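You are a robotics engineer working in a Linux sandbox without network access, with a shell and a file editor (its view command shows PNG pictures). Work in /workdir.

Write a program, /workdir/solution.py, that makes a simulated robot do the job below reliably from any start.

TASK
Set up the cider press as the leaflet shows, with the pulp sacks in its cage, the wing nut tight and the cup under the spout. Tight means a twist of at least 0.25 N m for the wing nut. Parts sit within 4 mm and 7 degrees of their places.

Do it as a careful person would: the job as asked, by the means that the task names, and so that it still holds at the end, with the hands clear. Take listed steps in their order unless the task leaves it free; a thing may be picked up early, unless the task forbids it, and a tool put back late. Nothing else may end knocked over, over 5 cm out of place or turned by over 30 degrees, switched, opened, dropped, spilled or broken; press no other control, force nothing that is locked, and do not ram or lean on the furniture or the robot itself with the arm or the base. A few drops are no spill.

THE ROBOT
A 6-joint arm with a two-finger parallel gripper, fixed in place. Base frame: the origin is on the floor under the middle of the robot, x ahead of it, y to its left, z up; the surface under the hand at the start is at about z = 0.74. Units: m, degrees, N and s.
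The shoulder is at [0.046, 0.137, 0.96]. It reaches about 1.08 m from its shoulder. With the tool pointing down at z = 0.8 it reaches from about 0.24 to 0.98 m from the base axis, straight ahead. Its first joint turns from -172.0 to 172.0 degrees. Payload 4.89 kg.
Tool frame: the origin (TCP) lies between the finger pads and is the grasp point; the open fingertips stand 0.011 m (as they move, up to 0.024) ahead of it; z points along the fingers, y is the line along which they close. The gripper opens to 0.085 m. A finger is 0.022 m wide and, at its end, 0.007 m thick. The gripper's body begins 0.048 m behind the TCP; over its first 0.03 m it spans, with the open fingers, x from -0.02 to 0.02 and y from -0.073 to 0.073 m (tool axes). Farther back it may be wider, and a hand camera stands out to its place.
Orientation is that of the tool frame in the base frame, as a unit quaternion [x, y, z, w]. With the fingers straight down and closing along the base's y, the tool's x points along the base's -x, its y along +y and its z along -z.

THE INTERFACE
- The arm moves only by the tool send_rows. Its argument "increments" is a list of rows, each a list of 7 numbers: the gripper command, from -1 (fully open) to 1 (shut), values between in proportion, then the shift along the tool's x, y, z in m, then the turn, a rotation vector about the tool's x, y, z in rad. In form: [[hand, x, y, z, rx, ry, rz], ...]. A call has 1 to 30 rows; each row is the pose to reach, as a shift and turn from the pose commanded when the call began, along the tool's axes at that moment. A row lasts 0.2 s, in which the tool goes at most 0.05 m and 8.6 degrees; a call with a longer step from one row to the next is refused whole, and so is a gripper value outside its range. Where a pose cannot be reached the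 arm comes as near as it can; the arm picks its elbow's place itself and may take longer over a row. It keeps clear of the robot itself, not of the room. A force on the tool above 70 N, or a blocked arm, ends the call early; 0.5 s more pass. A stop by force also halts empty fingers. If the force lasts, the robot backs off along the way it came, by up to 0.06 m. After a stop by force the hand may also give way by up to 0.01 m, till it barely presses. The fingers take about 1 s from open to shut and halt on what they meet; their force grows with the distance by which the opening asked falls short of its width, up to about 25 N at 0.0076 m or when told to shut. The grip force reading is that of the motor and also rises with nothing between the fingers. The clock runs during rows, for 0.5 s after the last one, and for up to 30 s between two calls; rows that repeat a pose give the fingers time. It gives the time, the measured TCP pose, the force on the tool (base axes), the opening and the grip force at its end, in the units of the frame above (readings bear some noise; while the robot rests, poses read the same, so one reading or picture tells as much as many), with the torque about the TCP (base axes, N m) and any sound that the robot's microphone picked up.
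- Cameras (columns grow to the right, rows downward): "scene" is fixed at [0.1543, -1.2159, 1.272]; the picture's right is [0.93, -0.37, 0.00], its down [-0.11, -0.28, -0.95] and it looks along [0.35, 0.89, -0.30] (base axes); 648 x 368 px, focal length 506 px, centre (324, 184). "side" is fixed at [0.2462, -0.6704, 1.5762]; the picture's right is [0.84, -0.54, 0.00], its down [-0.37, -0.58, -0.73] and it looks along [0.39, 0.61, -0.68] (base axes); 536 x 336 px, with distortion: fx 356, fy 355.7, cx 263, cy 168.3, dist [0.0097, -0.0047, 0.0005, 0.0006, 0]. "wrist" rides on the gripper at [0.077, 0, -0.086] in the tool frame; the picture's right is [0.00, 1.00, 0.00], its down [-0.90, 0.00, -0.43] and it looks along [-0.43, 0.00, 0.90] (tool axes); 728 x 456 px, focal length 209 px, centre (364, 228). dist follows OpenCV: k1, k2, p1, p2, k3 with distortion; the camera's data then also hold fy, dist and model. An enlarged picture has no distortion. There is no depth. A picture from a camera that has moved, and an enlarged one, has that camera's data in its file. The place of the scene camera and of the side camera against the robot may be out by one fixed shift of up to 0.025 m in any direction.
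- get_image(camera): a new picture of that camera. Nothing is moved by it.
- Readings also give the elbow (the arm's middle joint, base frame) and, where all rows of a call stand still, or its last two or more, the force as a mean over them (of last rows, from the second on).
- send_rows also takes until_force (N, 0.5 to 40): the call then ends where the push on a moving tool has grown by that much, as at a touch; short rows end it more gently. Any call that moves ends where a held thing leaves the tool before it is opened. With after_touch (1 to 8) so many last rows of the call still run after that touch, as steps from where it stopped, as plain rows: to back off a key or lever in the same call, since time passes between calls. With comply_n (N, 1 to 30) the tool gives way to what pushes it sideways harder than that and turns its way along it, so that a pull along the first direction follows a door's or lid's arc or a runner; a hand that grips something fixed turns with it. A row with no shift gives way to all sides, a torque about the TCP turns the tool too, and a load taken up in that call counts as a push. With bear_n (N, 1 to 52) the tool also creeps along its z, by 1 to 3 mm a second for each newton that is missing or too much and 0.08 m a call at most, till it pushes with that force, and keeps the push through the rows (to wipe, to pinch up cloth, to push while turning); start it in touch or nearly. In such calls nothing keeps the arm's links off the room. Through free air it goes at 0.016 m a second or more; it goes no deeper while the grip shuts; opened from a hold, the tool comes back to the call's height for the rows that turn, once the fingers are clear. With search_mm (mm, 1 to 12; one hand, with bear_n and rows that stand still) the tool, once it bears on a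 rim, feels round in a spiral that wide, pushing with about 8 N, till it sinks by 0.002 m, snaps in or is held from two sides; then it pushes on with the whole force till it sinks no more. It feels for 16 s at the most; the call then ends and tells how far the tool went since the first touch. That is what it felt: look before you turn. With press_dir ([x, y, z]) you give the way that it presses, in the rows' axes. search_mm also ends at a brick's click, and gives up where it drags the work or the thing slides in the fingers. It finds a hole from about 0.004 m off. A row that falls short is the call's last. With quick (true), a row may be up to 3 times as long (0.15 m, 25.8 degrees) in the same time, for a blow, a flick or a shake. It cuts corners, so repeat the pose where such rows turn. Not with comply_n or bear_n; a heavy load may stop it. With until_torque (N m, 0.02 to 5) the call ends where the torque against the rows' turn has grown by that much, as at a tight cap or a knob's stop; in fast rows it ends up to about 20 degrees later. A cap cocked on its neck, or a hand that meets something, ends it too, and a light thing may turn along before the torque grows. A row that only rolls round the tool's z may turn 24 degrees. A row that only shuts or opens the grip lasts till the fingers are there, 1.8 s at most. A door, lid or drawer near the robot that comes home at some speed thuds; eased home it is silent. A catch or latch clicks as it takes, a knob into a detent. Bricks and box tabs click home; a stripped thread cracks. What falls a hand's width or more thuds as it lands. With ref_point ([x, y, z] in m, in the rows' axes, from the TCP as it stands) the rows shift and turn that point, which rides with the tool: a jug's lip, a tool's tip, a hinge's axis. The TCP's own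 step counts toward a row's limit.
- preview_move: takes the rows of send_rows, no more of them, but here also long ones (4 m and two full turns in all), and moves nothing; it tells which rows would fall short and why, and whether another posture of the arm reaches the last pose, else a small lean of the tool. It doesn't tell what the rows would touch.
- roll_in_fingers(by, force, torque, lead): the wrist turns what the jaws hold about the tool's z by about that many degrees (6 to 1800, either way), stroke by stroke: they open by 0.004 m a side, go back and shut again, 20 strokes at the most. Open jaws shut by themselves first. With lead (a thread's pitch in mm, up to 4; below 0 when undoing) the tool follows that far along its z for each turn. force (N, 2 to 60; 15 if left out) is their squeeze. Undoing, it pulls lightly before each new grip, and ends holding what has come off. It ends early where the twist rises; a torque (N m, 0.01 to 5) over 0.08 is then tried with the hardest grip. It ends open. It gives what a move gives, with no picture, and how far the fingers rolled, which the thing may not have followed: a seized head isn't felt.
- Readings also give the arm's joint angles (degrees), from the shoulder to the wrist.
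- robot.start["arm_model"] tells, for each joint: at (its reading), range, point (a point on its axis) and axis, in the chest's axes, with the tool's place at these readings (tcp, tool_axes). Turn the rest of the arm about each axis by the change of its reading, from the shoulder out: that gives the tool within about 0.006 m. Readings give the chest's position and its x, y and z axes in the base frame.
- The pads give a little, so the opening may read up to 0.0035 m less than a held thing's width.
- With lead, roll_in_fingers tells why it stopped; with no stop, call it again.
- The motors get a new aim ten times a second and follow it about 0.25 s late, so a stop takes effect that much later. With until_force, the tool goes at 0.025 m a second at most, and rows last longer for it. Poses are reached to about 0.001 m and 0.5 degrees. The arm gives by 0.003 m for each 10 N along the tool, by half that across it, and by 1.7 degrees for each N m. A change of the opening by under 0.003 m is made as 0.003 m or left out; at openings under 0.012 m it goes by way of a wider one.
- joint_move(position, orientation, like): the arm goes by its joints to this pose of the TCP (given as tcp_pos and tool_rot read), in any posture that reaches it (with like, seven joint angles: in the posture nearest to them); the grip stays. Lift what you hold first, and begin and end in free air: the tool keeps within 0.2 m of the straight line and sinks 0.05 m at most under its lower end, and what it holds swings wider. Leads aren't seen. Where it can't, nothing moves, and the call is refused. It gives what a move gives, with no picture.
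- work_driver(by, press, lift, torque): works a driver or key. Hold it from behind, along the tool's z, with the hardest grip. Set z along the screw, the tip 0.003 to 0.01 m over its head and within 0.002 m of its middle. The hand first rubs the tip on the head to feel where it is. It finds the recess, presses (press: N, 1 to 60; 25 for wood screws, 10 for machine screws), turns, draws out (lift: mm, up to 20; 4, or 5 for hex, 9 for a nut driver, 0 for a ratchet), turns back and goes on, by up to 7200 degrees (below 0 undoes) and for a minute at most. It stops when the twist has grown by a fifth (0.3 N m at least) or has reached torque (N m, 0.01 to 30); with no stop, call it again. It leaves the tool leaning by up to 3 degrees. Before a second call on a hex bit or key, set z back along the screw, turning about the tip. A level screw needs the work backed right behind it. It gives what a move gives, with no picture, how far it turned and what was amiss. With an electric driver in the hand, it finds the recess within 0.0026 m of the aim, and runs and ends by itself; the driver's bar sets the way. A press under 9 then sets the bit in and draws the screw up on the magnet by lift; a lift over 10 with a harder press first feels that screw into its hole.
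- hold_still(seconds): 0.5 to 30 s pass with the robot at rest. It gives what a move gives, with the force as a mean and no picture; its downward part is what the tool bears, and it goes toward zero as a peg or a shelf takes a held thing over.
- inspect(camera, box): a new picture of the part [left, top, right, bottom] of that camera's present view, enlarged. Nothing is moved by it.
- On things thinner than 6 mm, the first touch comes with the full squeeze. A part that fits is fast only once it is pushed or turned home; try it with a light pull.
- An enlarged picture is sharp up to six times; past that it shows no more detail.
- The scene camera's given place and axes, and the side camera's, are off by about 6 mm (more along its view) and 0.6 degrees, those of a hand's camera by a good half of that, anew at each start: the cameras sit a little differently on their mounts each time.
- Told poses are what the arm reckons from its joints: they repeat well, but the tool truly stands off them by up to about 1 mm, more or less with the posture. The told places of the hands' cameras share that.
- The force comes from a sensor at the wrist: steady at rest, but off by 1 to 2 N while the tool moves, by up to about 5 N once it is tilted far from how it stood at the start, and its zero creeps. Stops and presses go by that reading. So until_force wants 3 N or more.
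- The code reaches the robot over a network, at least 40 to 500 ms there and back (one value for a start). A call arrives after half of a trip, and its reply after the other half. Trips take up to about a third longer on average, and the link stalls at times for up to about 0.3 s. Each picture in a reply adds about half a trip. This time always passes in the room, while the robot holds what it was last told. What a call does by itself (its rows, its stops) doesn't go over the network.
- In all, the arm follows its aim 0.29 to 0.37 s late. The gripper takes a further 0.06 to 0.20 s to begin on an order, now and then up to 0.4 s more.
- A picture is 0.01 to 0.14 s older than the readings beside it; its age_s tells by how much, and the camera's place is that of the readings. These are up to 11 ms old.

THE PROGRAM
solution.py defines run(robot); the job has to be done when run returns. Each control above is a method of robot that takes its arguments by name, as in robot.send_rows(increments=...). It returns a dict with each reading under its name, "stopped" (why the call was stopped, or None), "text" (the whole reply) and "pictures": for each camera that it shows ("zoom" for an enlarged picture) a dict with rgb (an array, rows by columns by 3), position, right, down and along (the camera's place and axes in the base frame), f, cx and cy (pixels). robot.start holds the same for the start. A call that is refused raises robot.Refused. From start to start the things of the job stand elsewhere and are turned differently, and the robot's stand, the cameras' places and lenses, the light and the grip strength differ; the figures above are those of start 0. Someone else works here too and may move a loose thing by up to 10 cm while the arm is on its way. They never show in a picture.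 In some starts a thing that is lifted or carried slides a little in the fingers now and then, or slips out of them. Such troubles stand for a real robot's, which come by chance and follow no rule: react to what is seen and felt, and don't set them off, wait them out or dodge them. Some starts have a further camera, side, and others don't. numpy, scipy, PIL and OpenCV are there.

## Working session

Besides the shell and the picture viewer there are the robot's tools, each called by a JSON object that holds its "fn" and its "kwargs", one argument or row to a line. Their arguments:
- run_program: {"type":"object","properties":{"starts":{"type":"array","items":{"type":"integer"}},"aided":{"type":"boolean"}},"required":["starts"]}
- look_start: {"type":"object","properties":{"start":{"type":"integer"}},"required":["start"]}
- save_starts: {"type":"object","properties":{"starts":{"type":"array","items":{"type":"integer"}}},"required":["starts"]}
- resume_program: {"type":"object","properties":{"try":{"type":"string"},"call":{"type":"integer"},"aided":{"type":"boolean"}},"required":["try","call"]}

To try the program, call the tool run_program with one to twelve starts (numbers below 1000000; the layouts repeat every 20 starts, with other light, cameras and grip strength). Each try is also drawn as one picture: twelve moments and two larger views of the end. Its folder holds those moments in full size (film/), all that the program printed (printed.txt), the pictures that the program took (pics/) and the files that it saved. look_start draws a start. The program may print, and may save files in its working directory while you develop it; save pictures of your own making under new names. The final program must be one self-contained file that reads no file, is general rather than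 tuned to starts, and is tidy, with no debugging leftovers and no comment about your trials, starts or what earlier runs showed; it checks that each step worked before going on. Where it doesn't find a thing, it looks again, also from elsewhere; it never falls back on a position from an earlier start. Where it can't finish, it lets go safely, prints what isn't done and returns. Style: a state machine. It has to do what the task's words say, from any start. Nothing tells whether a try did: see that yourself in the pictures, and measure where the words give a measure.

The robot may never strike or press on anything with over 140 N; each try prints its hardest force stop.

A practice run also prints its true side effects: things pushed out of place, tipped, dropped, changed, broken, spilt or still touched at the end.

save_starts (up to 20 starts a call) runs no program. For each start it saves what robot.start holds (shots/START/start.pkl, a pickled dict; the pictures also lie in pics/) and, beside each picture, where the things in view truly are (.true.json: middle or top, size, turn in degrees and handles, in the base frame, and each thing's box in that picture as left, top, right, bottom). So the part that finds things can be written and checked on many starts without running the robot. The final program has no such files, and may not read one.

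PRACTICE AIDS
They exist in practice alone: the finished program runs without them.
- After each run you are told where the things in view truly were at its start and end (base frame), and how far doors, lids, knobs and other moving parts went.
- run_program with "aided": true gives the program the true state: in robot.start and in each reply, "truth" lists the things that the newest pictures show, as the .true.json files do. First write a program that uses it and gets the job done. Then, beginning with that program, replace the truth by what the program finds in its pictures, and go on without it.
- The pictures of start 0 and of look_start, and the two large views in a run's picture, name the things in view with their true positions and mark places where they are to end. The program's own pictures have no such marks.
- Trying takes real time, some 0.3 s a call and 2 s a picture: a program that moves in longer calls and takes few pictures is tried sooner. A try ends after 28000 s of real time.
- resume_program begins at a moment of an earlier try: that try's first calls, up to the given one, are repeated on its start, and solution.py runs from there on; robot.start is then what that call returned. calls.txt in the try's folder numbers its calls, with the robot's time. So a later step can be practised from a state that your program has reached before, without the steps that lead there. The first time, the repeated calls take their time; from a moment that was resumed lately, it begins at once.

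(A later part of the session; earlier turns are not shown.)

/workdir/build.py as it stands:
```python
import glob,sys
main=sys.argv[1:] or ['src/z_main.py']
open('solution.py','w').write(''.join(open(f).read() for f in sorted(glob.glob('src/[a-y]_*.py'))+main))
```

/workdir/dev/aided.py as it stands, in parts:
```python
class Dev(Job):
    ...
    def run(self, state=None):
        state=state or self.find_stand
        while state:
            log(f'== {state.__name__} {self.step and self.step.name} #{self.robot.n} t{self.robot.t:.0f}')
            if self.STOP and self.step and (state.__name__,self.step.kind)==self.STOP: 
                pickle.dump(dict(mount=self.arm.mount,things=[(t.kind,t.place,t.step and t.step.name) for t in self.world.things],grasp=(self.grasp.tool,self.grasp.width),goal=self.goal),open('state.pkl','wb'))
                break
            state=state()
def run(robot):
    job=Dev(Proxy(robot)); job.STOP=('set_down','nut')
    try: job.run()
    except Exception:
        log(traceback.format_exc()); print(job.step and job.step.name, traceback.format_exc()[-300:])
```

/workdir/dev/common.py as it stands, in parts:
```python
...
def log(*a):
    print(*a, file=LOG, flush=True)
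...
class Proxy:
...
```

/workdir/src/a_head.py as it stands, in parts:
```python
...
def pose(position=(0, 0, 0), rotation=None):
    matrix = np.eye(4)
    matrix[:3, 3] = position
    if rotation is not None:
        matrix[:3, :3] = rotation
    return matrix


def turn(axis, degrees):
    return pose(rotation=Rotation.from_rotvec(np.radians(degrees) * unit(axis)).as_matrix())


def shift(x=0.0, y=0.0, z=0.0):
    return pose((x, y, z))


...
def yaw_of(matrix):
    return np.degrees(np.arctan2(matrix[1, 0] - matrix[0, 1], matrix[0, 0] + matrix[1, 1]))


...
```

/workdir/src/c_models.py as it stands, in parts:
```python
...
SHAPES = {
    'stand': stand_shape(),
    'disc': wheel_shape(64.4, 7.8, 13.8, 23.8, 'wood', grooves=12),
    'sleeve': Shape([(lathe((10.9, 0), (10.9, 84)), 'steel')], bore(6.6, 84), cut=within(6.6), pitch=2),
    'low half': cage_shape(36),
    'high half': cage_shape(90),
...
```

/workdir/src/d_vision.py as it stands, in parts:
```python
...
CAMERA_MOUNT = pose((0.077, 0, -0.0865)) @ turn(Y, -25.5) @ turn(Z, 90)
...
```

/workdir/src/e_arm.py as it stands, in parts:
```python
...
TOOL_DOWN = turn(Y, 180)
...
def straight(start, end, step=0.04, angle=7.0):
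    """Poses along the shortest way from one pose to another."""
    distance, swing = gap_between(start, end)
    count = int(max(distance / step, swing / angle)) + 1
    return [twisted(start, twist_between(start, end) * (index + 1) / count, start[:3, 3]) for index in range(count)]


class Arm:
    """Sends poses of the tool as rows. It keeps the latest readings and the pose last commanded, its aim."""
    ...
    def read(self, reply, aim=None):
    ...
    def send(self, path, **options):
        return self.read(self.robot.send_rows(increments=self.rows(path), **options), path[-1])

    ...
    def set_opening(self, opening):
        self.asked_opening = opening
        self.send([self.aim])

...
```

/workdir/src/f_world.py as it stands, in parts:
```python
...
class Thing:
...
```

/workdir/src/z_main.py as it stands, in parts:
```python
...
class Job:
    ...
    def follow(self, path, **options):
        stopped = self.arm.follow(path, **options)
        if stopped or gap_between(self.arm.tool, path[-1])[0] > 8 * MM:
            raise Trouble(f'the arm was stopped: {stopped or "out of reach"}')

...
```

```bash
cd /workdir && cat > ana.py <<'EOF'
import sys,collections
for f in sys.argv[1:]:
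    D=collections.defaultdict(list)
    for l in open(f+'/log.txt'):
        if l.startswith('TRIAL'):
            if '->' in l:
                a,b=l[6:].split('->'); b=b.split(); D[a].append(f"{b[0]},{b[1]},{b[3]}"+(f" t{b[4]}" if b[4]!='0' else ''))
            else: print(l[:100].strip())
    for k,v in D.items(): print(k,' | '.join(v))
EOF
python3 ana.py runs/012_start*
```

```text
TRIAL trouble the arm was stopped: out of reach
-23 53 41 0  -1,-9,0
-23 53 41 5  1,-7,0
-23 53 41 10  2,-4,1
-23 53 41 15  3,-1,-5
-23 59 35 0  0,-4,1
-23 59 35 5  9,-5,3
-23 59 35 10  3,0,-2
-23 59 35 15  -1,11,4
TRIAL trouble the arm was stopped: stopped in row 6: the force on the tool passed its limit at 88 N
TRIAL trouble the arm was stopped: stopped in row 6: the force on the tool passed its limit at 86 N
TRIAL trouble the arm was stopped: out of reach
TRIAL trouble the arm was stopped: stopped in row 6: the force on the tool passed its limit at 88 N
TRIAL trouble the arm was stopped: stopped in row 2: the held thing left the tool; the commanded pos
TRIAL trouble the arm was stopped: stopped in row 3: the held thing left the tool; the commanded pos
TRIAL trouble the arm was stopped: stopped in row 2: the held thing left the tool; the commanded pos
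TRIAL trouble the arm was stopped: stopped in row 3: the held thing left the tool; the commanded pos
TRIAL trouble the arm was stopped: stopped in row 6: the force on the tool passed its limit at 82 N
TRIAL trouble the arm was stopped: stopped in row 6: the force on the tool passed its limit at 84 N
-23 53 41 0  1,-8,-4 | -1,-17,-12 | 3,-15,-7 | 1,-21,-12
-23 53 41 5  4,-5,3 | 2,-5,1 | 2,-13,2 | 2,-7,-1
-23 53 41 10  2,-2,1 | 3,-3,0 | 3,-4,4 | 1,-2,1 | 0,-3,0
-23 53 41 15  3,0,-3 | 1,0,-1 | 5,3,-6 | 4,3,-4
-23 59 35 0  4,-6,-2 | 3,-18,-17 | 1,-8,-1 | 1,-12,-7
-23 59 35 5  4,-1,-1 | 3,-4,1 | 0,-1,2 | 1,-3,3 | 1,-7,2
-23 59 35 10  5,2,5 | 0,1,1 | 0,-1,2 | 2,1,-2 | 2,-1,1
-23 59 35 15  0,15,10 | 3,7,3 | 0,3,3 | 1,2,3 | -1,18,17
-19 59 41 5  8,1,-5 | 2,-2,5 | 3,1,1
-19 59 41 10  4,9,8
```

```bash
cd /workdir
python3 - <<'EOF'
s=open('/workdir/dev/common.py').read()
s+='''
import io, base64, zlib
RESUME=None
class _P(pickle.Pickler):
    def persistent_id(self,o):
        if isinstance(o,type) and globals().get(o.__name__) is o and o.__module__==Thing.__module__: return ('class',o.__name__)
        if isinstance(o,Shape): return ('shape',[k for k,v in SHAPES.items() if v is o][0])
        if isinstance(o,Proxy): return ('robot',)
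        if isinstance(o,View): return ('view',)
def save_state(job,name):
    d=dict(job.__dict__); d['views']=[]
    d={k:v for k,v in d.items() if not callable(v)}
    st=job.robot.start; w=st['pictures']['wrist']
    _P(open(f'state_{job.robot.n:04d}_{name}.pkl','wb')).dump((name,job.robot.n,d,{'pictures':{'wrist':dict(f=w['f'],cx=w['cx'],cy=w['cy'],rgb=np.zeros(w['rgb'].shape[:2]+(0,)))},'truth':job.robot.truth}))
def load_state(cls,robot):
    class U(pickle.Unpickler):
        def persistent_load(self,p):
            return globals()[p[1]] if p[0]=='class' else SHAPES[p[1]] if p[0]=='shape' else robot if p[0]=='robot' else None
    name,n,d,start=U(io.BytesIO(zlib.decompress(base64.b64decode(RESUME)))).load()
    robot.start=start; robot.truth=start['truth']; robot.n=n
    job=cls.__new__(cls); job.__dict__.update(d)
    return job,getattr(job,name)
'''
open('/workdir/dev/common.py','w').write(s)
s=open('/workdir/dev/aided.py').read()
a=s.index("            if self.STOP and"); b=s.index("            state=state()")
s=s[:a]+"            save_state(self,state.__name__)\n            if self.STOP and self.step and (state.__name__,self.step.kind)==self.STOP: break\n"+s[b:]
s=s.replace('''    job=Dev(Proxy(robot)); job.STOP=('set_down','nut')
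    try: job.run()''','''    job,state=load_state(Dev,Proxy(robot)) if RESUME else (Dev(Proxy(robot)),None)
    try: job.run(state)''')
open('/workdir/dev/aided.py','w').write(s)
EOF
cat > mkresume.py <<'EOF'
import sys,glob,base64,zlib,subprocess
f=sorted(glob.glob(f'runs/{sys.argv[1]}/state_{int(sys.argv[2]):04d}_*.pkl'))
want=[a for a in sys.argv[3:] if not a.endswith('.py')]
f=[x for x in f if not want or x.endswith(want[0]+'.pkl')][-1]; print(f)
open('/tmp/res.py','w').write(f"\nRESUME={base64.b64encode(zlib.compress(open(f,'rb').read()))!r}\n")
subprocess.run(['python3','build.py','src/z_main.py','dev/common.py','dev/aided.py']+[a for a in sys.argv[3:] if a.endswith('.py')]+['/tmp/res.py'])
EOF
cat > dev/nut.py <<'EOF'
def run(robot):
    robot=Proxy(robot); robot.n=493
    arm=Arm.__new__(Arm); arm.robot=robot; arm.asked_opening=0; arm.mount=CAMERA_MOUNT
    arm.read(robot.hold_still(seconds=.5))
    def nut():
        robot.get_image(camera='wrist')
        log('NUT',[(x['name'][:5],x['centre'],x['yaw'],x['tilt']) for x in robot.last if x['name'] in('wing nut','thrust plate')], 'j6',robot.hold_still(seconds=.5)['joint angles'][-1])
    nut()
    arm.follow(straight(arm.aim,shift(-.0005,.0005,-.02)@arm.aim,.002),until_force=4)
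    nut()
    arm.send([arm.aim]*5,bear_n=5); nut()
    for k in range(2):
        arm.send([arm.aim@turn(Z,8*(i+1)) for i in range(10)],bear_n=5); nut()
    arm.set_opening(.045); nut()
EOF
python3 build.py dev/common.py dev/nut.py
```

```text
(no output)
```

{"fn": "resume_program", "kwargs": {
  "try": "009_start1",
  "call": 493,
  "aided": true
}}

```text
start 1: the program ran to its end; ended at 786 s after 18 calls; force stops 0; side effects: none; picture: runs/013_start1/film.png
truly, at the start (base frame, m): cider press stand middle [0.75, 0.145, 0.863], turned -90.0 degrees; drain disc middle [0.855, -0.06, 0.764], turned -90.0 degrees; spindle sleeve middle [0.749, 0.381, 0.794], turned 107.0 degrees; low eyed cage half middle [0.869, 0.49, 0.802], turned -90.0 degrees; high eyed cage half middle [0.73, 0.549, 0.802], turned 64.0 degrees; cage pin middle [0.9, 0.308, 0.798], turned -90.0 degrees; apple pulp sack middle [0.567, 0.45, 0.775], turned 75.0 degrees; half moon plank middle [0.714, -0.062, 0.767], turned -90.0 degrees; pressing block middle [0.634, -0.062, 0.765], turned 0.0 degrees; cage pin middle [0.85, 0.308, 0.798], turned -90.0 degrees; apple pulp sack middle [0.647, 0.373, 0.787], turned -90.0 degrees; half moon plank middle [0.69, -0.283, 0.767], turned 103.0 degrees; pressing block middle [0.557, -0.279, 0.753], turned 137.0 degrees; thrust plate middle [0.886, -0.282, 0.763], turned 180.0 degrees; cider cup middle [0.733, 0.293, 0.776], turned -47.0 degrees; wing nut middle [0.79, -0.23, 0.768], turned -90.0 degrees
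truly, at the end (base frame, m): cider press stand middle [0.75, 0.145, 0.863], turned -90.0 degrees; drain disc middle [0.782, 0.145, 0.842], turned -88.0 degrees; spindle sleeve middle [0.782, 0.145, 0.896], turned 100.0 degrees; low eyed cage half middle [0.817, 0.144, 0.88], turned -89.0 degrees; high eyed cage half middle [0.749, 0.144, 0.88], turned 90.0 degrees; cage pin middle [0.782, 0.231, 0.898], turned -179.0 degrees; apple pulp sack middle [0.822, 0.136, 0.873], turned -100.0 degrees; half moon plank middle [0.814, 0.144, 0.923], turned -90.0 degrees; pressing block middle [0.781, 0.171, 0.935], turned 90.0 degrees; cage pin middle [0.784, 0.058, 0.898], turned 19.0 degrees; apple pulp sack middle [0.744, 0.139, 0.873], turned 94.0 degrees; half moon plank middle [0.749, 0.144, 0.923], turned 90.0 degrees; pressing block middle [0.78, 0.118, 0.935], turned 90.0 degrees; thrust plate middle [0.783, 0.144, 0.959], turned -154.0 degrees; cider cup middle [0.733, 0.293, 0.776], turned -47.0 degrees; wing nut middle [0.782, 0.145, 0.995], turned -173.0 degrees
```

```bash
cd /workdir && ls -d runs/013*; grep -v " hold0" runs/013*/log.txt | cut -c1-330
```

```text
runs/013_start1
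NUT [('thrus', [0.783, 0.144, 0.959], -155.0, 0), ('wing ', [0.783, 0.144, 1.012], -60.0, 1)] j6 61.3
  #497 t770 send11 {'until_force': 4} p[ 782.   145.9 1008.2] F[-0.6  0.8  0.9] T[-0.11, -0.05, 0.01] gap32.0 g32 stopped in row 11: the force on the tool changed by as much as was asked; the commanded pose now lies on the row's line, as far along as the tool got stopped in row 11: the force on the tool changed by as much as was
NUT [('thrus', [0.783, 0.144, 0.959], -154.0, 0), ('wing ', [0.782, 0.145, 0.996], -59.0, 0)] j6 61.3
  #500 t773 send5 {'bear_n': 5} p[ 782.   145.9 1008.2] F[-0.3  0.7  3.3] T[-0.09, -0.05, 0.02] gap32.0 g31  mean force: [-0.4, 0.8, 2.89]
NUT [('thrus', [0.783, 0.144, 0.959], -154.0, 0), ('wing ', [0.782, 0.145, 0.996], -59.0, 0)] j6 61.3
  #503 t778 send10 {'bear_n': 5} p[ 783.2  146.  1007.9] F[ 2.5 -0.6  3.7] T[-0.08, -0.07, 0.06] gap32.0 g32  
NUT [('thrus', [0.783, 0.144, 0.959], -154.0, 0), ('wing ', [0.782, 0.145, 0.995], -139.0, 0)] j6 141.2
  #506 t781 send10 {'bear_n': 5} p[ 783.4  145.5 1007.8] F[4.2 1.7 2.9] T[-0.23, -0.16, 0.07] gap32.0 g32  out of reach, approached as far as the arm can: row 5 (row 5: joint 6 at its end (1 is at the shoulder); short by 0.0 m and 5.0 degrees)
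NUT [('thrus', [0.783, 0.144, 0.959], -154.0, 0), ('wing ', [0.782, 0.145, 0.995], -173.0, 0)] j6 175.5
  #509 t784 send1  p[ 783.4  145.5 1007.8] F[-0.1  0.9  0.2] T[-0.1, -0.03, 0.01] gap45.1 g0  mean force: [-0.06, 0.87, 0.15]
NUT [('thrus', [0.783, 0.144, 0.959], -154.0, 0), ('wing ', [0.782, 0.145, 0.995], -173.0, 0)] j6 175.6
```

```bash
cd /workdir && cat > dev/nut.py <<'EOF'
def run(robot):
    robot=Proxy(robot); robot.n=511
    arm=Arm.__new__(Arm); arm.robot=robot; arm.asked_opening=0.045; arm.mount=CAMERA_MOUNT
    arm.read(robot.hold_still(seconds=.5))
    def nut():
        robot.get_image(camera='wrist')
        log('NUT',[(x['name'][:5],x['centre'],x['yaw'],x['tilt']) for x in robot.last if x['name'] in('wing nut','thrust plate','cider press stand')])
    z=1.0078
    base=pose((.7829,.1461,0),(turn(Z,yaw_of(arm.aim@TOOL_DOWN))@TOOL_DOWN)[:3,:3])@turn(Z,-20)
    first=True
    for k in range(7):
        self_up=shift(z=.032)@arm.aim
        arm.follow([self_up]); 
        start=base@turn(Z,-160 if first else -180+0)
        start=base@turn(Z,-160)
        arm.follow(straight(arm.aim,shift(z=z+.032)@base@turn(Z,-80))+straight(shift(z=z+.032)@base@turn(Z,-80),shift(z=z+.032)@start))
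        arm.follow(straight(arm.aim,shift(z=z)@start,.005),until_force=5)
        arm.set_opening(0)
        st=arm.follow([shift(z=z-.004*a/360)@start@turn(Z,a) for a in range(6,181,6)],until_torque=.12)
        nut(); z-=.002
        if st:
            for j in range(14):
                arm.send([arm.aim@turn(Z,3)]*3); 
                if abs(arm.torque[2])>.7: break
            nut(); arm.set_opening(.045); nut(); break
        arm.set_opening(.045)
EOF
python3 build.py dev/common.py dev/nut.py
```

```text
(no output)
```

{"fn": "resume_program", "kwargs": {
  "try": "013_start1",
  "call": 511,
  "aided": true
}}

```text
start 1: the program ran to its end; ended at 970 s after 80 calls; force stops 1, the hardest at 100 N; side effects: cp nut is still touched; picture: runs/014_start1/film.png
truly, at the start (base frame, m): cider press stand middle [0.75, 0.145, 0.863], turned -90.0 degrees; drain disc middle [0.855, -0.06, 0.764], turned -90.0 degrees; spindle sleeve middle [0.749, 0.381, 0.794], turned 107.0 degrees; low eyed cage half middle [0.869, 0.49, 0.802], turned -90.0 degrees; high eyed cage half middle [0.73, 0.549, 0.802], turned 64.0 degrees; cage pin middle [0.9, 0.308, 0.798], turned -90.0 degrees; apple pulp sack middle [0.567, 0.45, 0.775], turned 75.0 degrees; half moon plank middle [0.714, -0.062, 0.767], turned -90.0 degrees; pressing block middle [0.634, -0.062, 0.765], turned 0.0 degrees; cage pin middle [0.85, 0.308, 0.798], turned -90.0 degrees; apple pulp sack middle [0.647, 0.373, 0.787], turned -90.0 degrees; half moon plank middle [0.69, -0.283, 0.767], turned 103.0 degrees; pressing block middle [0.557, -0.279, 0.753], turned 137.0 degrees; thrust plate middle [0.886, -0.282, 0.763], turned 180.0 degrees; cider cup middle [0.733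, 0.293, 0.776], turned -47.0 degrees; wing nut middle [0.79, -0.23, 0.768], turned -90.0 degrees
truly, at the end (base frame, m): cider press stand middle [0.75, 0.145, 0.863], turned -90.0 degrees; drain disc middle [0.783, 0.145, 0.842], turned -88.0 degrees; low eyed cage half middle [0.817, 0.144, 0.88], turned -89.0 degrees; high eyed cage half middle [0.749, 0.144, 0.88], turned 90.0 degrees; cage pin middle [0.783, 0.231, 0.898], turned -179.0 degrees; apple pulp sack middle [0.822, 0.136, 0.873], turned -100.0 degrees; half moon plank middle [0.814, 0.144, 0.923], turned -90.0 degrees; pressing block middle [0.781, 0.171, 0.935], turned 90.0 degrees; cage pin middle [0.784, 0.057, 0.898], turned 19.0 degrees; apple pulp sack middle [0.744, 0.138, 0.873], turned 94.0 degrees; half moon plank middle [0.75, 0.144, 0.923], turned 90.0 degrees; pressing block middle [0.78, 0.117, 0.935], turned 90.0 degrees; thrust plate middle [0.783, 0.144, 0.959], turned -155.0 degrees; cider cup middle [0.733, 0.293, 0.776], turned -47.0 degrees; wing nut middle [0.782, 0.145, 0.99], turned 107.0 degrees; blocking board middle [0.77, -0.145, 0.746], turned -90.0 degrees
```

```bash
cd /workdir && grep -E "NUT|until_torque|send3 " runs/014*/log.txt | cut -c1-230
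```

```text
  #515 t795 send3  p[ 782.3  146.6 1039.8] F[-0.1  0.6  0. ] T[-0.05, -0.04, 0.01] gap45.1 g0  
  #518 t808 send27 {'until_torque': 0.12} p[ 782.2  145.3 1007.3] F[-1.8 -4.4  2.2] T[-0.11, 0.02, 0.04] gap32.0 g32  
  #519 t810 send3 {'until_torque': 0.12} p[ 782.1  145.3 1007.2] F[-2.3 -4.7  4.1] T[-0.2, 0.03, 0.04] gap32.0 g32  
NUT [('cider', [0.75, 0.145, 0.863], -90.0, 0), ('thrus', [0.783, 0.144, 0.959], -154.0, 0), ('wing ', [0.782, 0.145, 0.994], 8.0, 0)]
  #524 t820 send3  p[ 782.7  147.4 1037.1] F[0.  0.8 0.1] T[-0.07, -0.02, 0.0] gap45.1 g0  
  #527 t830 send27 {'until_torque': 0.12} p[ 781.7  144.8 1004.6] F[-3.9 -3.1  2.9] T[-0.26, 0.15, 0.04] gap32.0 g32  
  #528 t832 send3 {'until_torque': 0.12} p[ 781.7  145.1 1004.5] F[-6.8 -2.2  5.2] T[-0.22, 0.13, 0.06] gap32.0 g32  
NUT [('cider', [0.75, 0.145, 0.863], -90.0, 0), ('thrus', [0.783, 0.144, 0.959], -154.0, 0), ('wing ', [0.782, 0.145, 0.994], -170.0, 0)]
  #533 t842 send3  p[ 783.4  147.  1035.3] F[-0.2  0.5  0.2] T[-0.04, -0.04, 0.0] gap45.1 g0  
  #536 t852 send27 {'until_torque': 0.12} p[ 781.9  145.1 1002.9] F[-3.9 -3.1  2.7] T[-0.26, 0.12, 0.05] gap31.7 g32  
  #537 t854 send3 {'until_torque': 0.12} p[ 782.   145.2 1002.8] F[-4.3 -2.7  4.9] T[-0.3, 0.04, 0.06] gap31.7 g31  
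NUT [('cider', [0.75, 0.145, 0.863], -90.0, 0), ('thrus', [0.783, 0.144, 0.959], -154.0, 0), ('wing ', [0.782, 0.145, 0.993], 12.0, 0)]
  #542 t864 send3  p[ 783.3  147.2 1033.1] F[0.3 0.9 0. ] T[-0.08, 0.03, 0.01] gap45.1 g0  
  #545 t877 send27 {'until_torque': 0.12} p[ 783.6  146.  1001.1] F[ 3.3 -0.8  2.7] T[-0.13, -0.01, 0.07] gap29.4 g32  
  #546 t878 send3 {'until_torque': 0.12} p[ 783.7  145.5 1001. ] F[ 2.1 -0.4  4.5] T[-0.34, -0.2, 0.04] gap29.4 g32  
NUT [('cider', [0.75, 0.145, 0.863], -90.0, 0), ('thrus', [0.783, 0.144, 0.959], -154.0, 0), ('wing ', [0.782, 0.145, 0.992], -151.0, 0)]
  #551 t888 send3  p[ 782.8  147.  1030.8] F[-0.3  0.8  0.3] T[-0.08, -0.05, 0.01] gap45.1 g0  
  #554 t899 send27 {'until_torque': 0.12} p[782.2 145.2 998.9] F[ 0.7 -3.5  2.5] T[-0.06, 0.01, 0.05] gap29.4 g31  
  #555 t900 send3 {'until_torque': 0.12} p[782.4 145.2 998.8] F[-2.8 -2.2  2.1] T[-0.22, -0.12, 0.07] gap29.4 g32  
NUT [('cider', [0.75, 0.145, 0.863], -90.0, 0), ('thrus', [0.783, 0.144, 0.959], -154.0, 0), ('wing ', [0.782, 0.145, 0.991], 29.0, 0)]
  #560 t910 send3  p[ 783.4  146.8 1029.4] F[0.  0.4 0.3] T[-0.01, -0.01, 0.01] gap45.1 g0  
  #563 t922 send27 {'until_torque': 0.12} p[782.3 145.4 996.9] F[-3.1 -2.   2.6] T[-0.07, -0.07, 0.06] gap29.4 g32  
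  #564 t923 send3 {'until_torque': 0.12} p[782.5 145.4 996.8] F[-2.7 -2.4  4.3] T[-0.05, 0.04, 0.05] gap29.4 g31  
NUT [('cider', [0.75, 0.145, 0.863], -90.0, 0), ('thrus', [0.783, 0.144, 0.959], -154.0, 0), ('wing ', [0.782, 0.145, 0.99], -152.0, 0)]
  #569 t933 send3  p[ 783.1  146.9 1028.8] F[-2.8  1.   5.5] T[-0.17, -0.01, -0.03] gap45.1 g0  
  #572 t945 send27 {'until_torque': 0.12} p[ 782.2  143.5 1020.7] F[-6.2 -3.5 52.4] T[-0.28, 0.45, 0.09] gap0.0 g22  
  #573 t946 send3 {'until_torque': 0.12} p[ 784.8  144.7 1020.7] F[-1.   1.8  7.1] T[-0.1, 0.05, 0.01] gap0.0 g26 stopped in row 2: the force on the tool passed its limit at 100 N (the readings are from after the stop); the comman
NUT [('cider', [0.75, 0.145, 0.863], -90.0, 0), ('thrus', [0.783, 0.144, 0.959], -154.0, 0), ('wing ', [0.782, 0.145, 0.99], 141.0, 0)]
  #575 t948 send3  p[ 784.5  143.8 1020.7] F[-0.4  0.5  6.4] T[-0.09, 0.04, 0.06] gap0.0 g26  mean force: [-0.3, 0.4, 6.58] stops so far: 1, the hardest at 100 N
  #576 t949 send3  p[ 784.5  143.2 1020.7] F[-0.3  0.8  6.7] T[-0.1, 0.06, 0.04] gap0.0 g26  mean force: [-0.47, 0.41, 6.45] stops so far: 1, the hardest at 100 N
  #577 t950 send3  p[ 784.4  143.1 1020.7] F[ 0.1 -2.5  6.3] T[-0.13, 0.12, 0.06] gap0.0 g26  mean force: [0.21, -2.25, 6.44] stops so far: 1, the hardest at 100 N
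  #578 t952 send3  p[ 784.5  143.2 1020.7] F[-2.1 -1.   6.7] T[-0.06, 0.08, 0.06] gap0.0 g25  mean force: [-2.05, -1.04, 6.47] stops so far: 1, the hardest at 100 N
  #579 t953 send3  p[ 784.4  143.2 1020.7] F[-0.2 -2.3  6.4] T[-0.12, 0.06, 0.06] gap0.0 g26  mean force: [-0.33, -2.28, 6.34] stops so far: 1, the hardest at 100 N
  #580 t955 send3  p[ 784.5  142.7 1020.6] F[-0.8  3.2  6.5] T[-0.02, 0.05, 0.02] gap0.0 g22  mean force: [-0.57, 2.27, 6.58] stops so far: 1, the hardest at 100 N
  #581 t956 send3  p[ 784.2  141.1 1020.7] F[-1.5  6.6  6.1] T[0.04, 0.0, 0.01] gap0.0 g26  mean force: [-0.49, 5.66, 6.26] stops so far: 1, the hardest at 100 N
  #582 t958 send3  p[ 783.3  139.  1021. ] F[-3.2  9.8  8.1] T[0.11, -0.08, 0.06] gap0.0 g26  mean force: [-2.11, 8.98, 6.77] stops so far: 1, the hardest at 100 N
  #583 t959 send3  p[ 783.   137.5 1021.1] F[-5.4 14.   8.3] T[0.16, 0.05, 0.1] gap0.0 g26  mean force: [-4.94, 12.45, 7.6] stops so far: 1, the hardest at 100 N
  #584 t960 send3  p[ 782.3  135.8 1021.4] F[-6.8 16.5  8.3] T[0.22, 0.0, 0.12] gap0.0 g26  mean force: [-6.61, 15.9, 8.48] stops so far: 1, the hardest at 100 N
  #585 t962 send3  p[ 782.   132.9 1022.3] F[-7.7 16.7  9.6] T[0.24, 0.06, 0.13] gap0.0 g25  mean force: [-7.53, 16.83, 9.27] stops so far: 1, the hardest at 100 N
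  #586 t963 send3  p[ 782.1  131.2 1022.6] F[-7.6 17.2 10.5] T[0.2, -0.04, 0.12] gap0.0 g26  mean force: [-7.36, 17.44, 10.57] stops so far: 1, the hardest at 100 N
  #587 t965 send3  p[ 782.   127.1 1023.7] F[-7.3 17.  12.7] T[0.25, 0.03, 0.14] gap0.0 g25  mean force: [-7.89, 17.35, 12.79] stops so far: 1, the hardest at 100 N
  #588 t966 send3  p[ 782.2  124.  1024.2] F[-5.8 17.6 15.3] T[0.22, -0.04, 0.12] gap0.0 g26  mean force: [-6.04, 17.38, 14.09] stops so far: 1, the hardest at 100 N
NUT [('cider', [0.75, 0.139, 0.867], -90.0, 2), ('thrus', [0.783, 0.134, 0.962], -155.0, 2), ('wing ', [0.782, 0.134, 0.993], 119.0, 2)]
NUT [('cider', [0.75, 0.145, 0.863], -90.0, 0), ('thrus', [0.783, 0.144, 0.959], -155.0, 0), ('wing ', [0.782, 0.145, 0.99], 107.0, 0)]
```

```bash
cd /workdir && ls && wc -l src/* dev/*
```

```text
ana.py
base.py
build.py
cal.pkl
data.py
dev
g.py
gt.pkl
lib.py
log.txt
m2.py
meas.pkl
measure.py
mkresume.py
mont.py
pics
runs
shapes_dev.py
shots
solution.py
src
start0
t1.py
t2.py
t3.py
t4.py
t5.py
t6.py
tr.py
tri.py
v
   86 src/a_head.py
  123 src/b_solid.py
   34 src/c_hand.py
   95 src/c_models.py
  180 src/d_vision.py
  156 src/e_arm.py
   70 src/f_world.py
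  164 src/g_plan.py
   37 src/h_steps.py
  185 src/z_main.py
   49 dev/aided.py
   66 dev/common.py
   26 dev/nut.py
   48 dev/sackdrop.py
   22 dev/settle.py
   26 dev/survey.py
 1367 total
```

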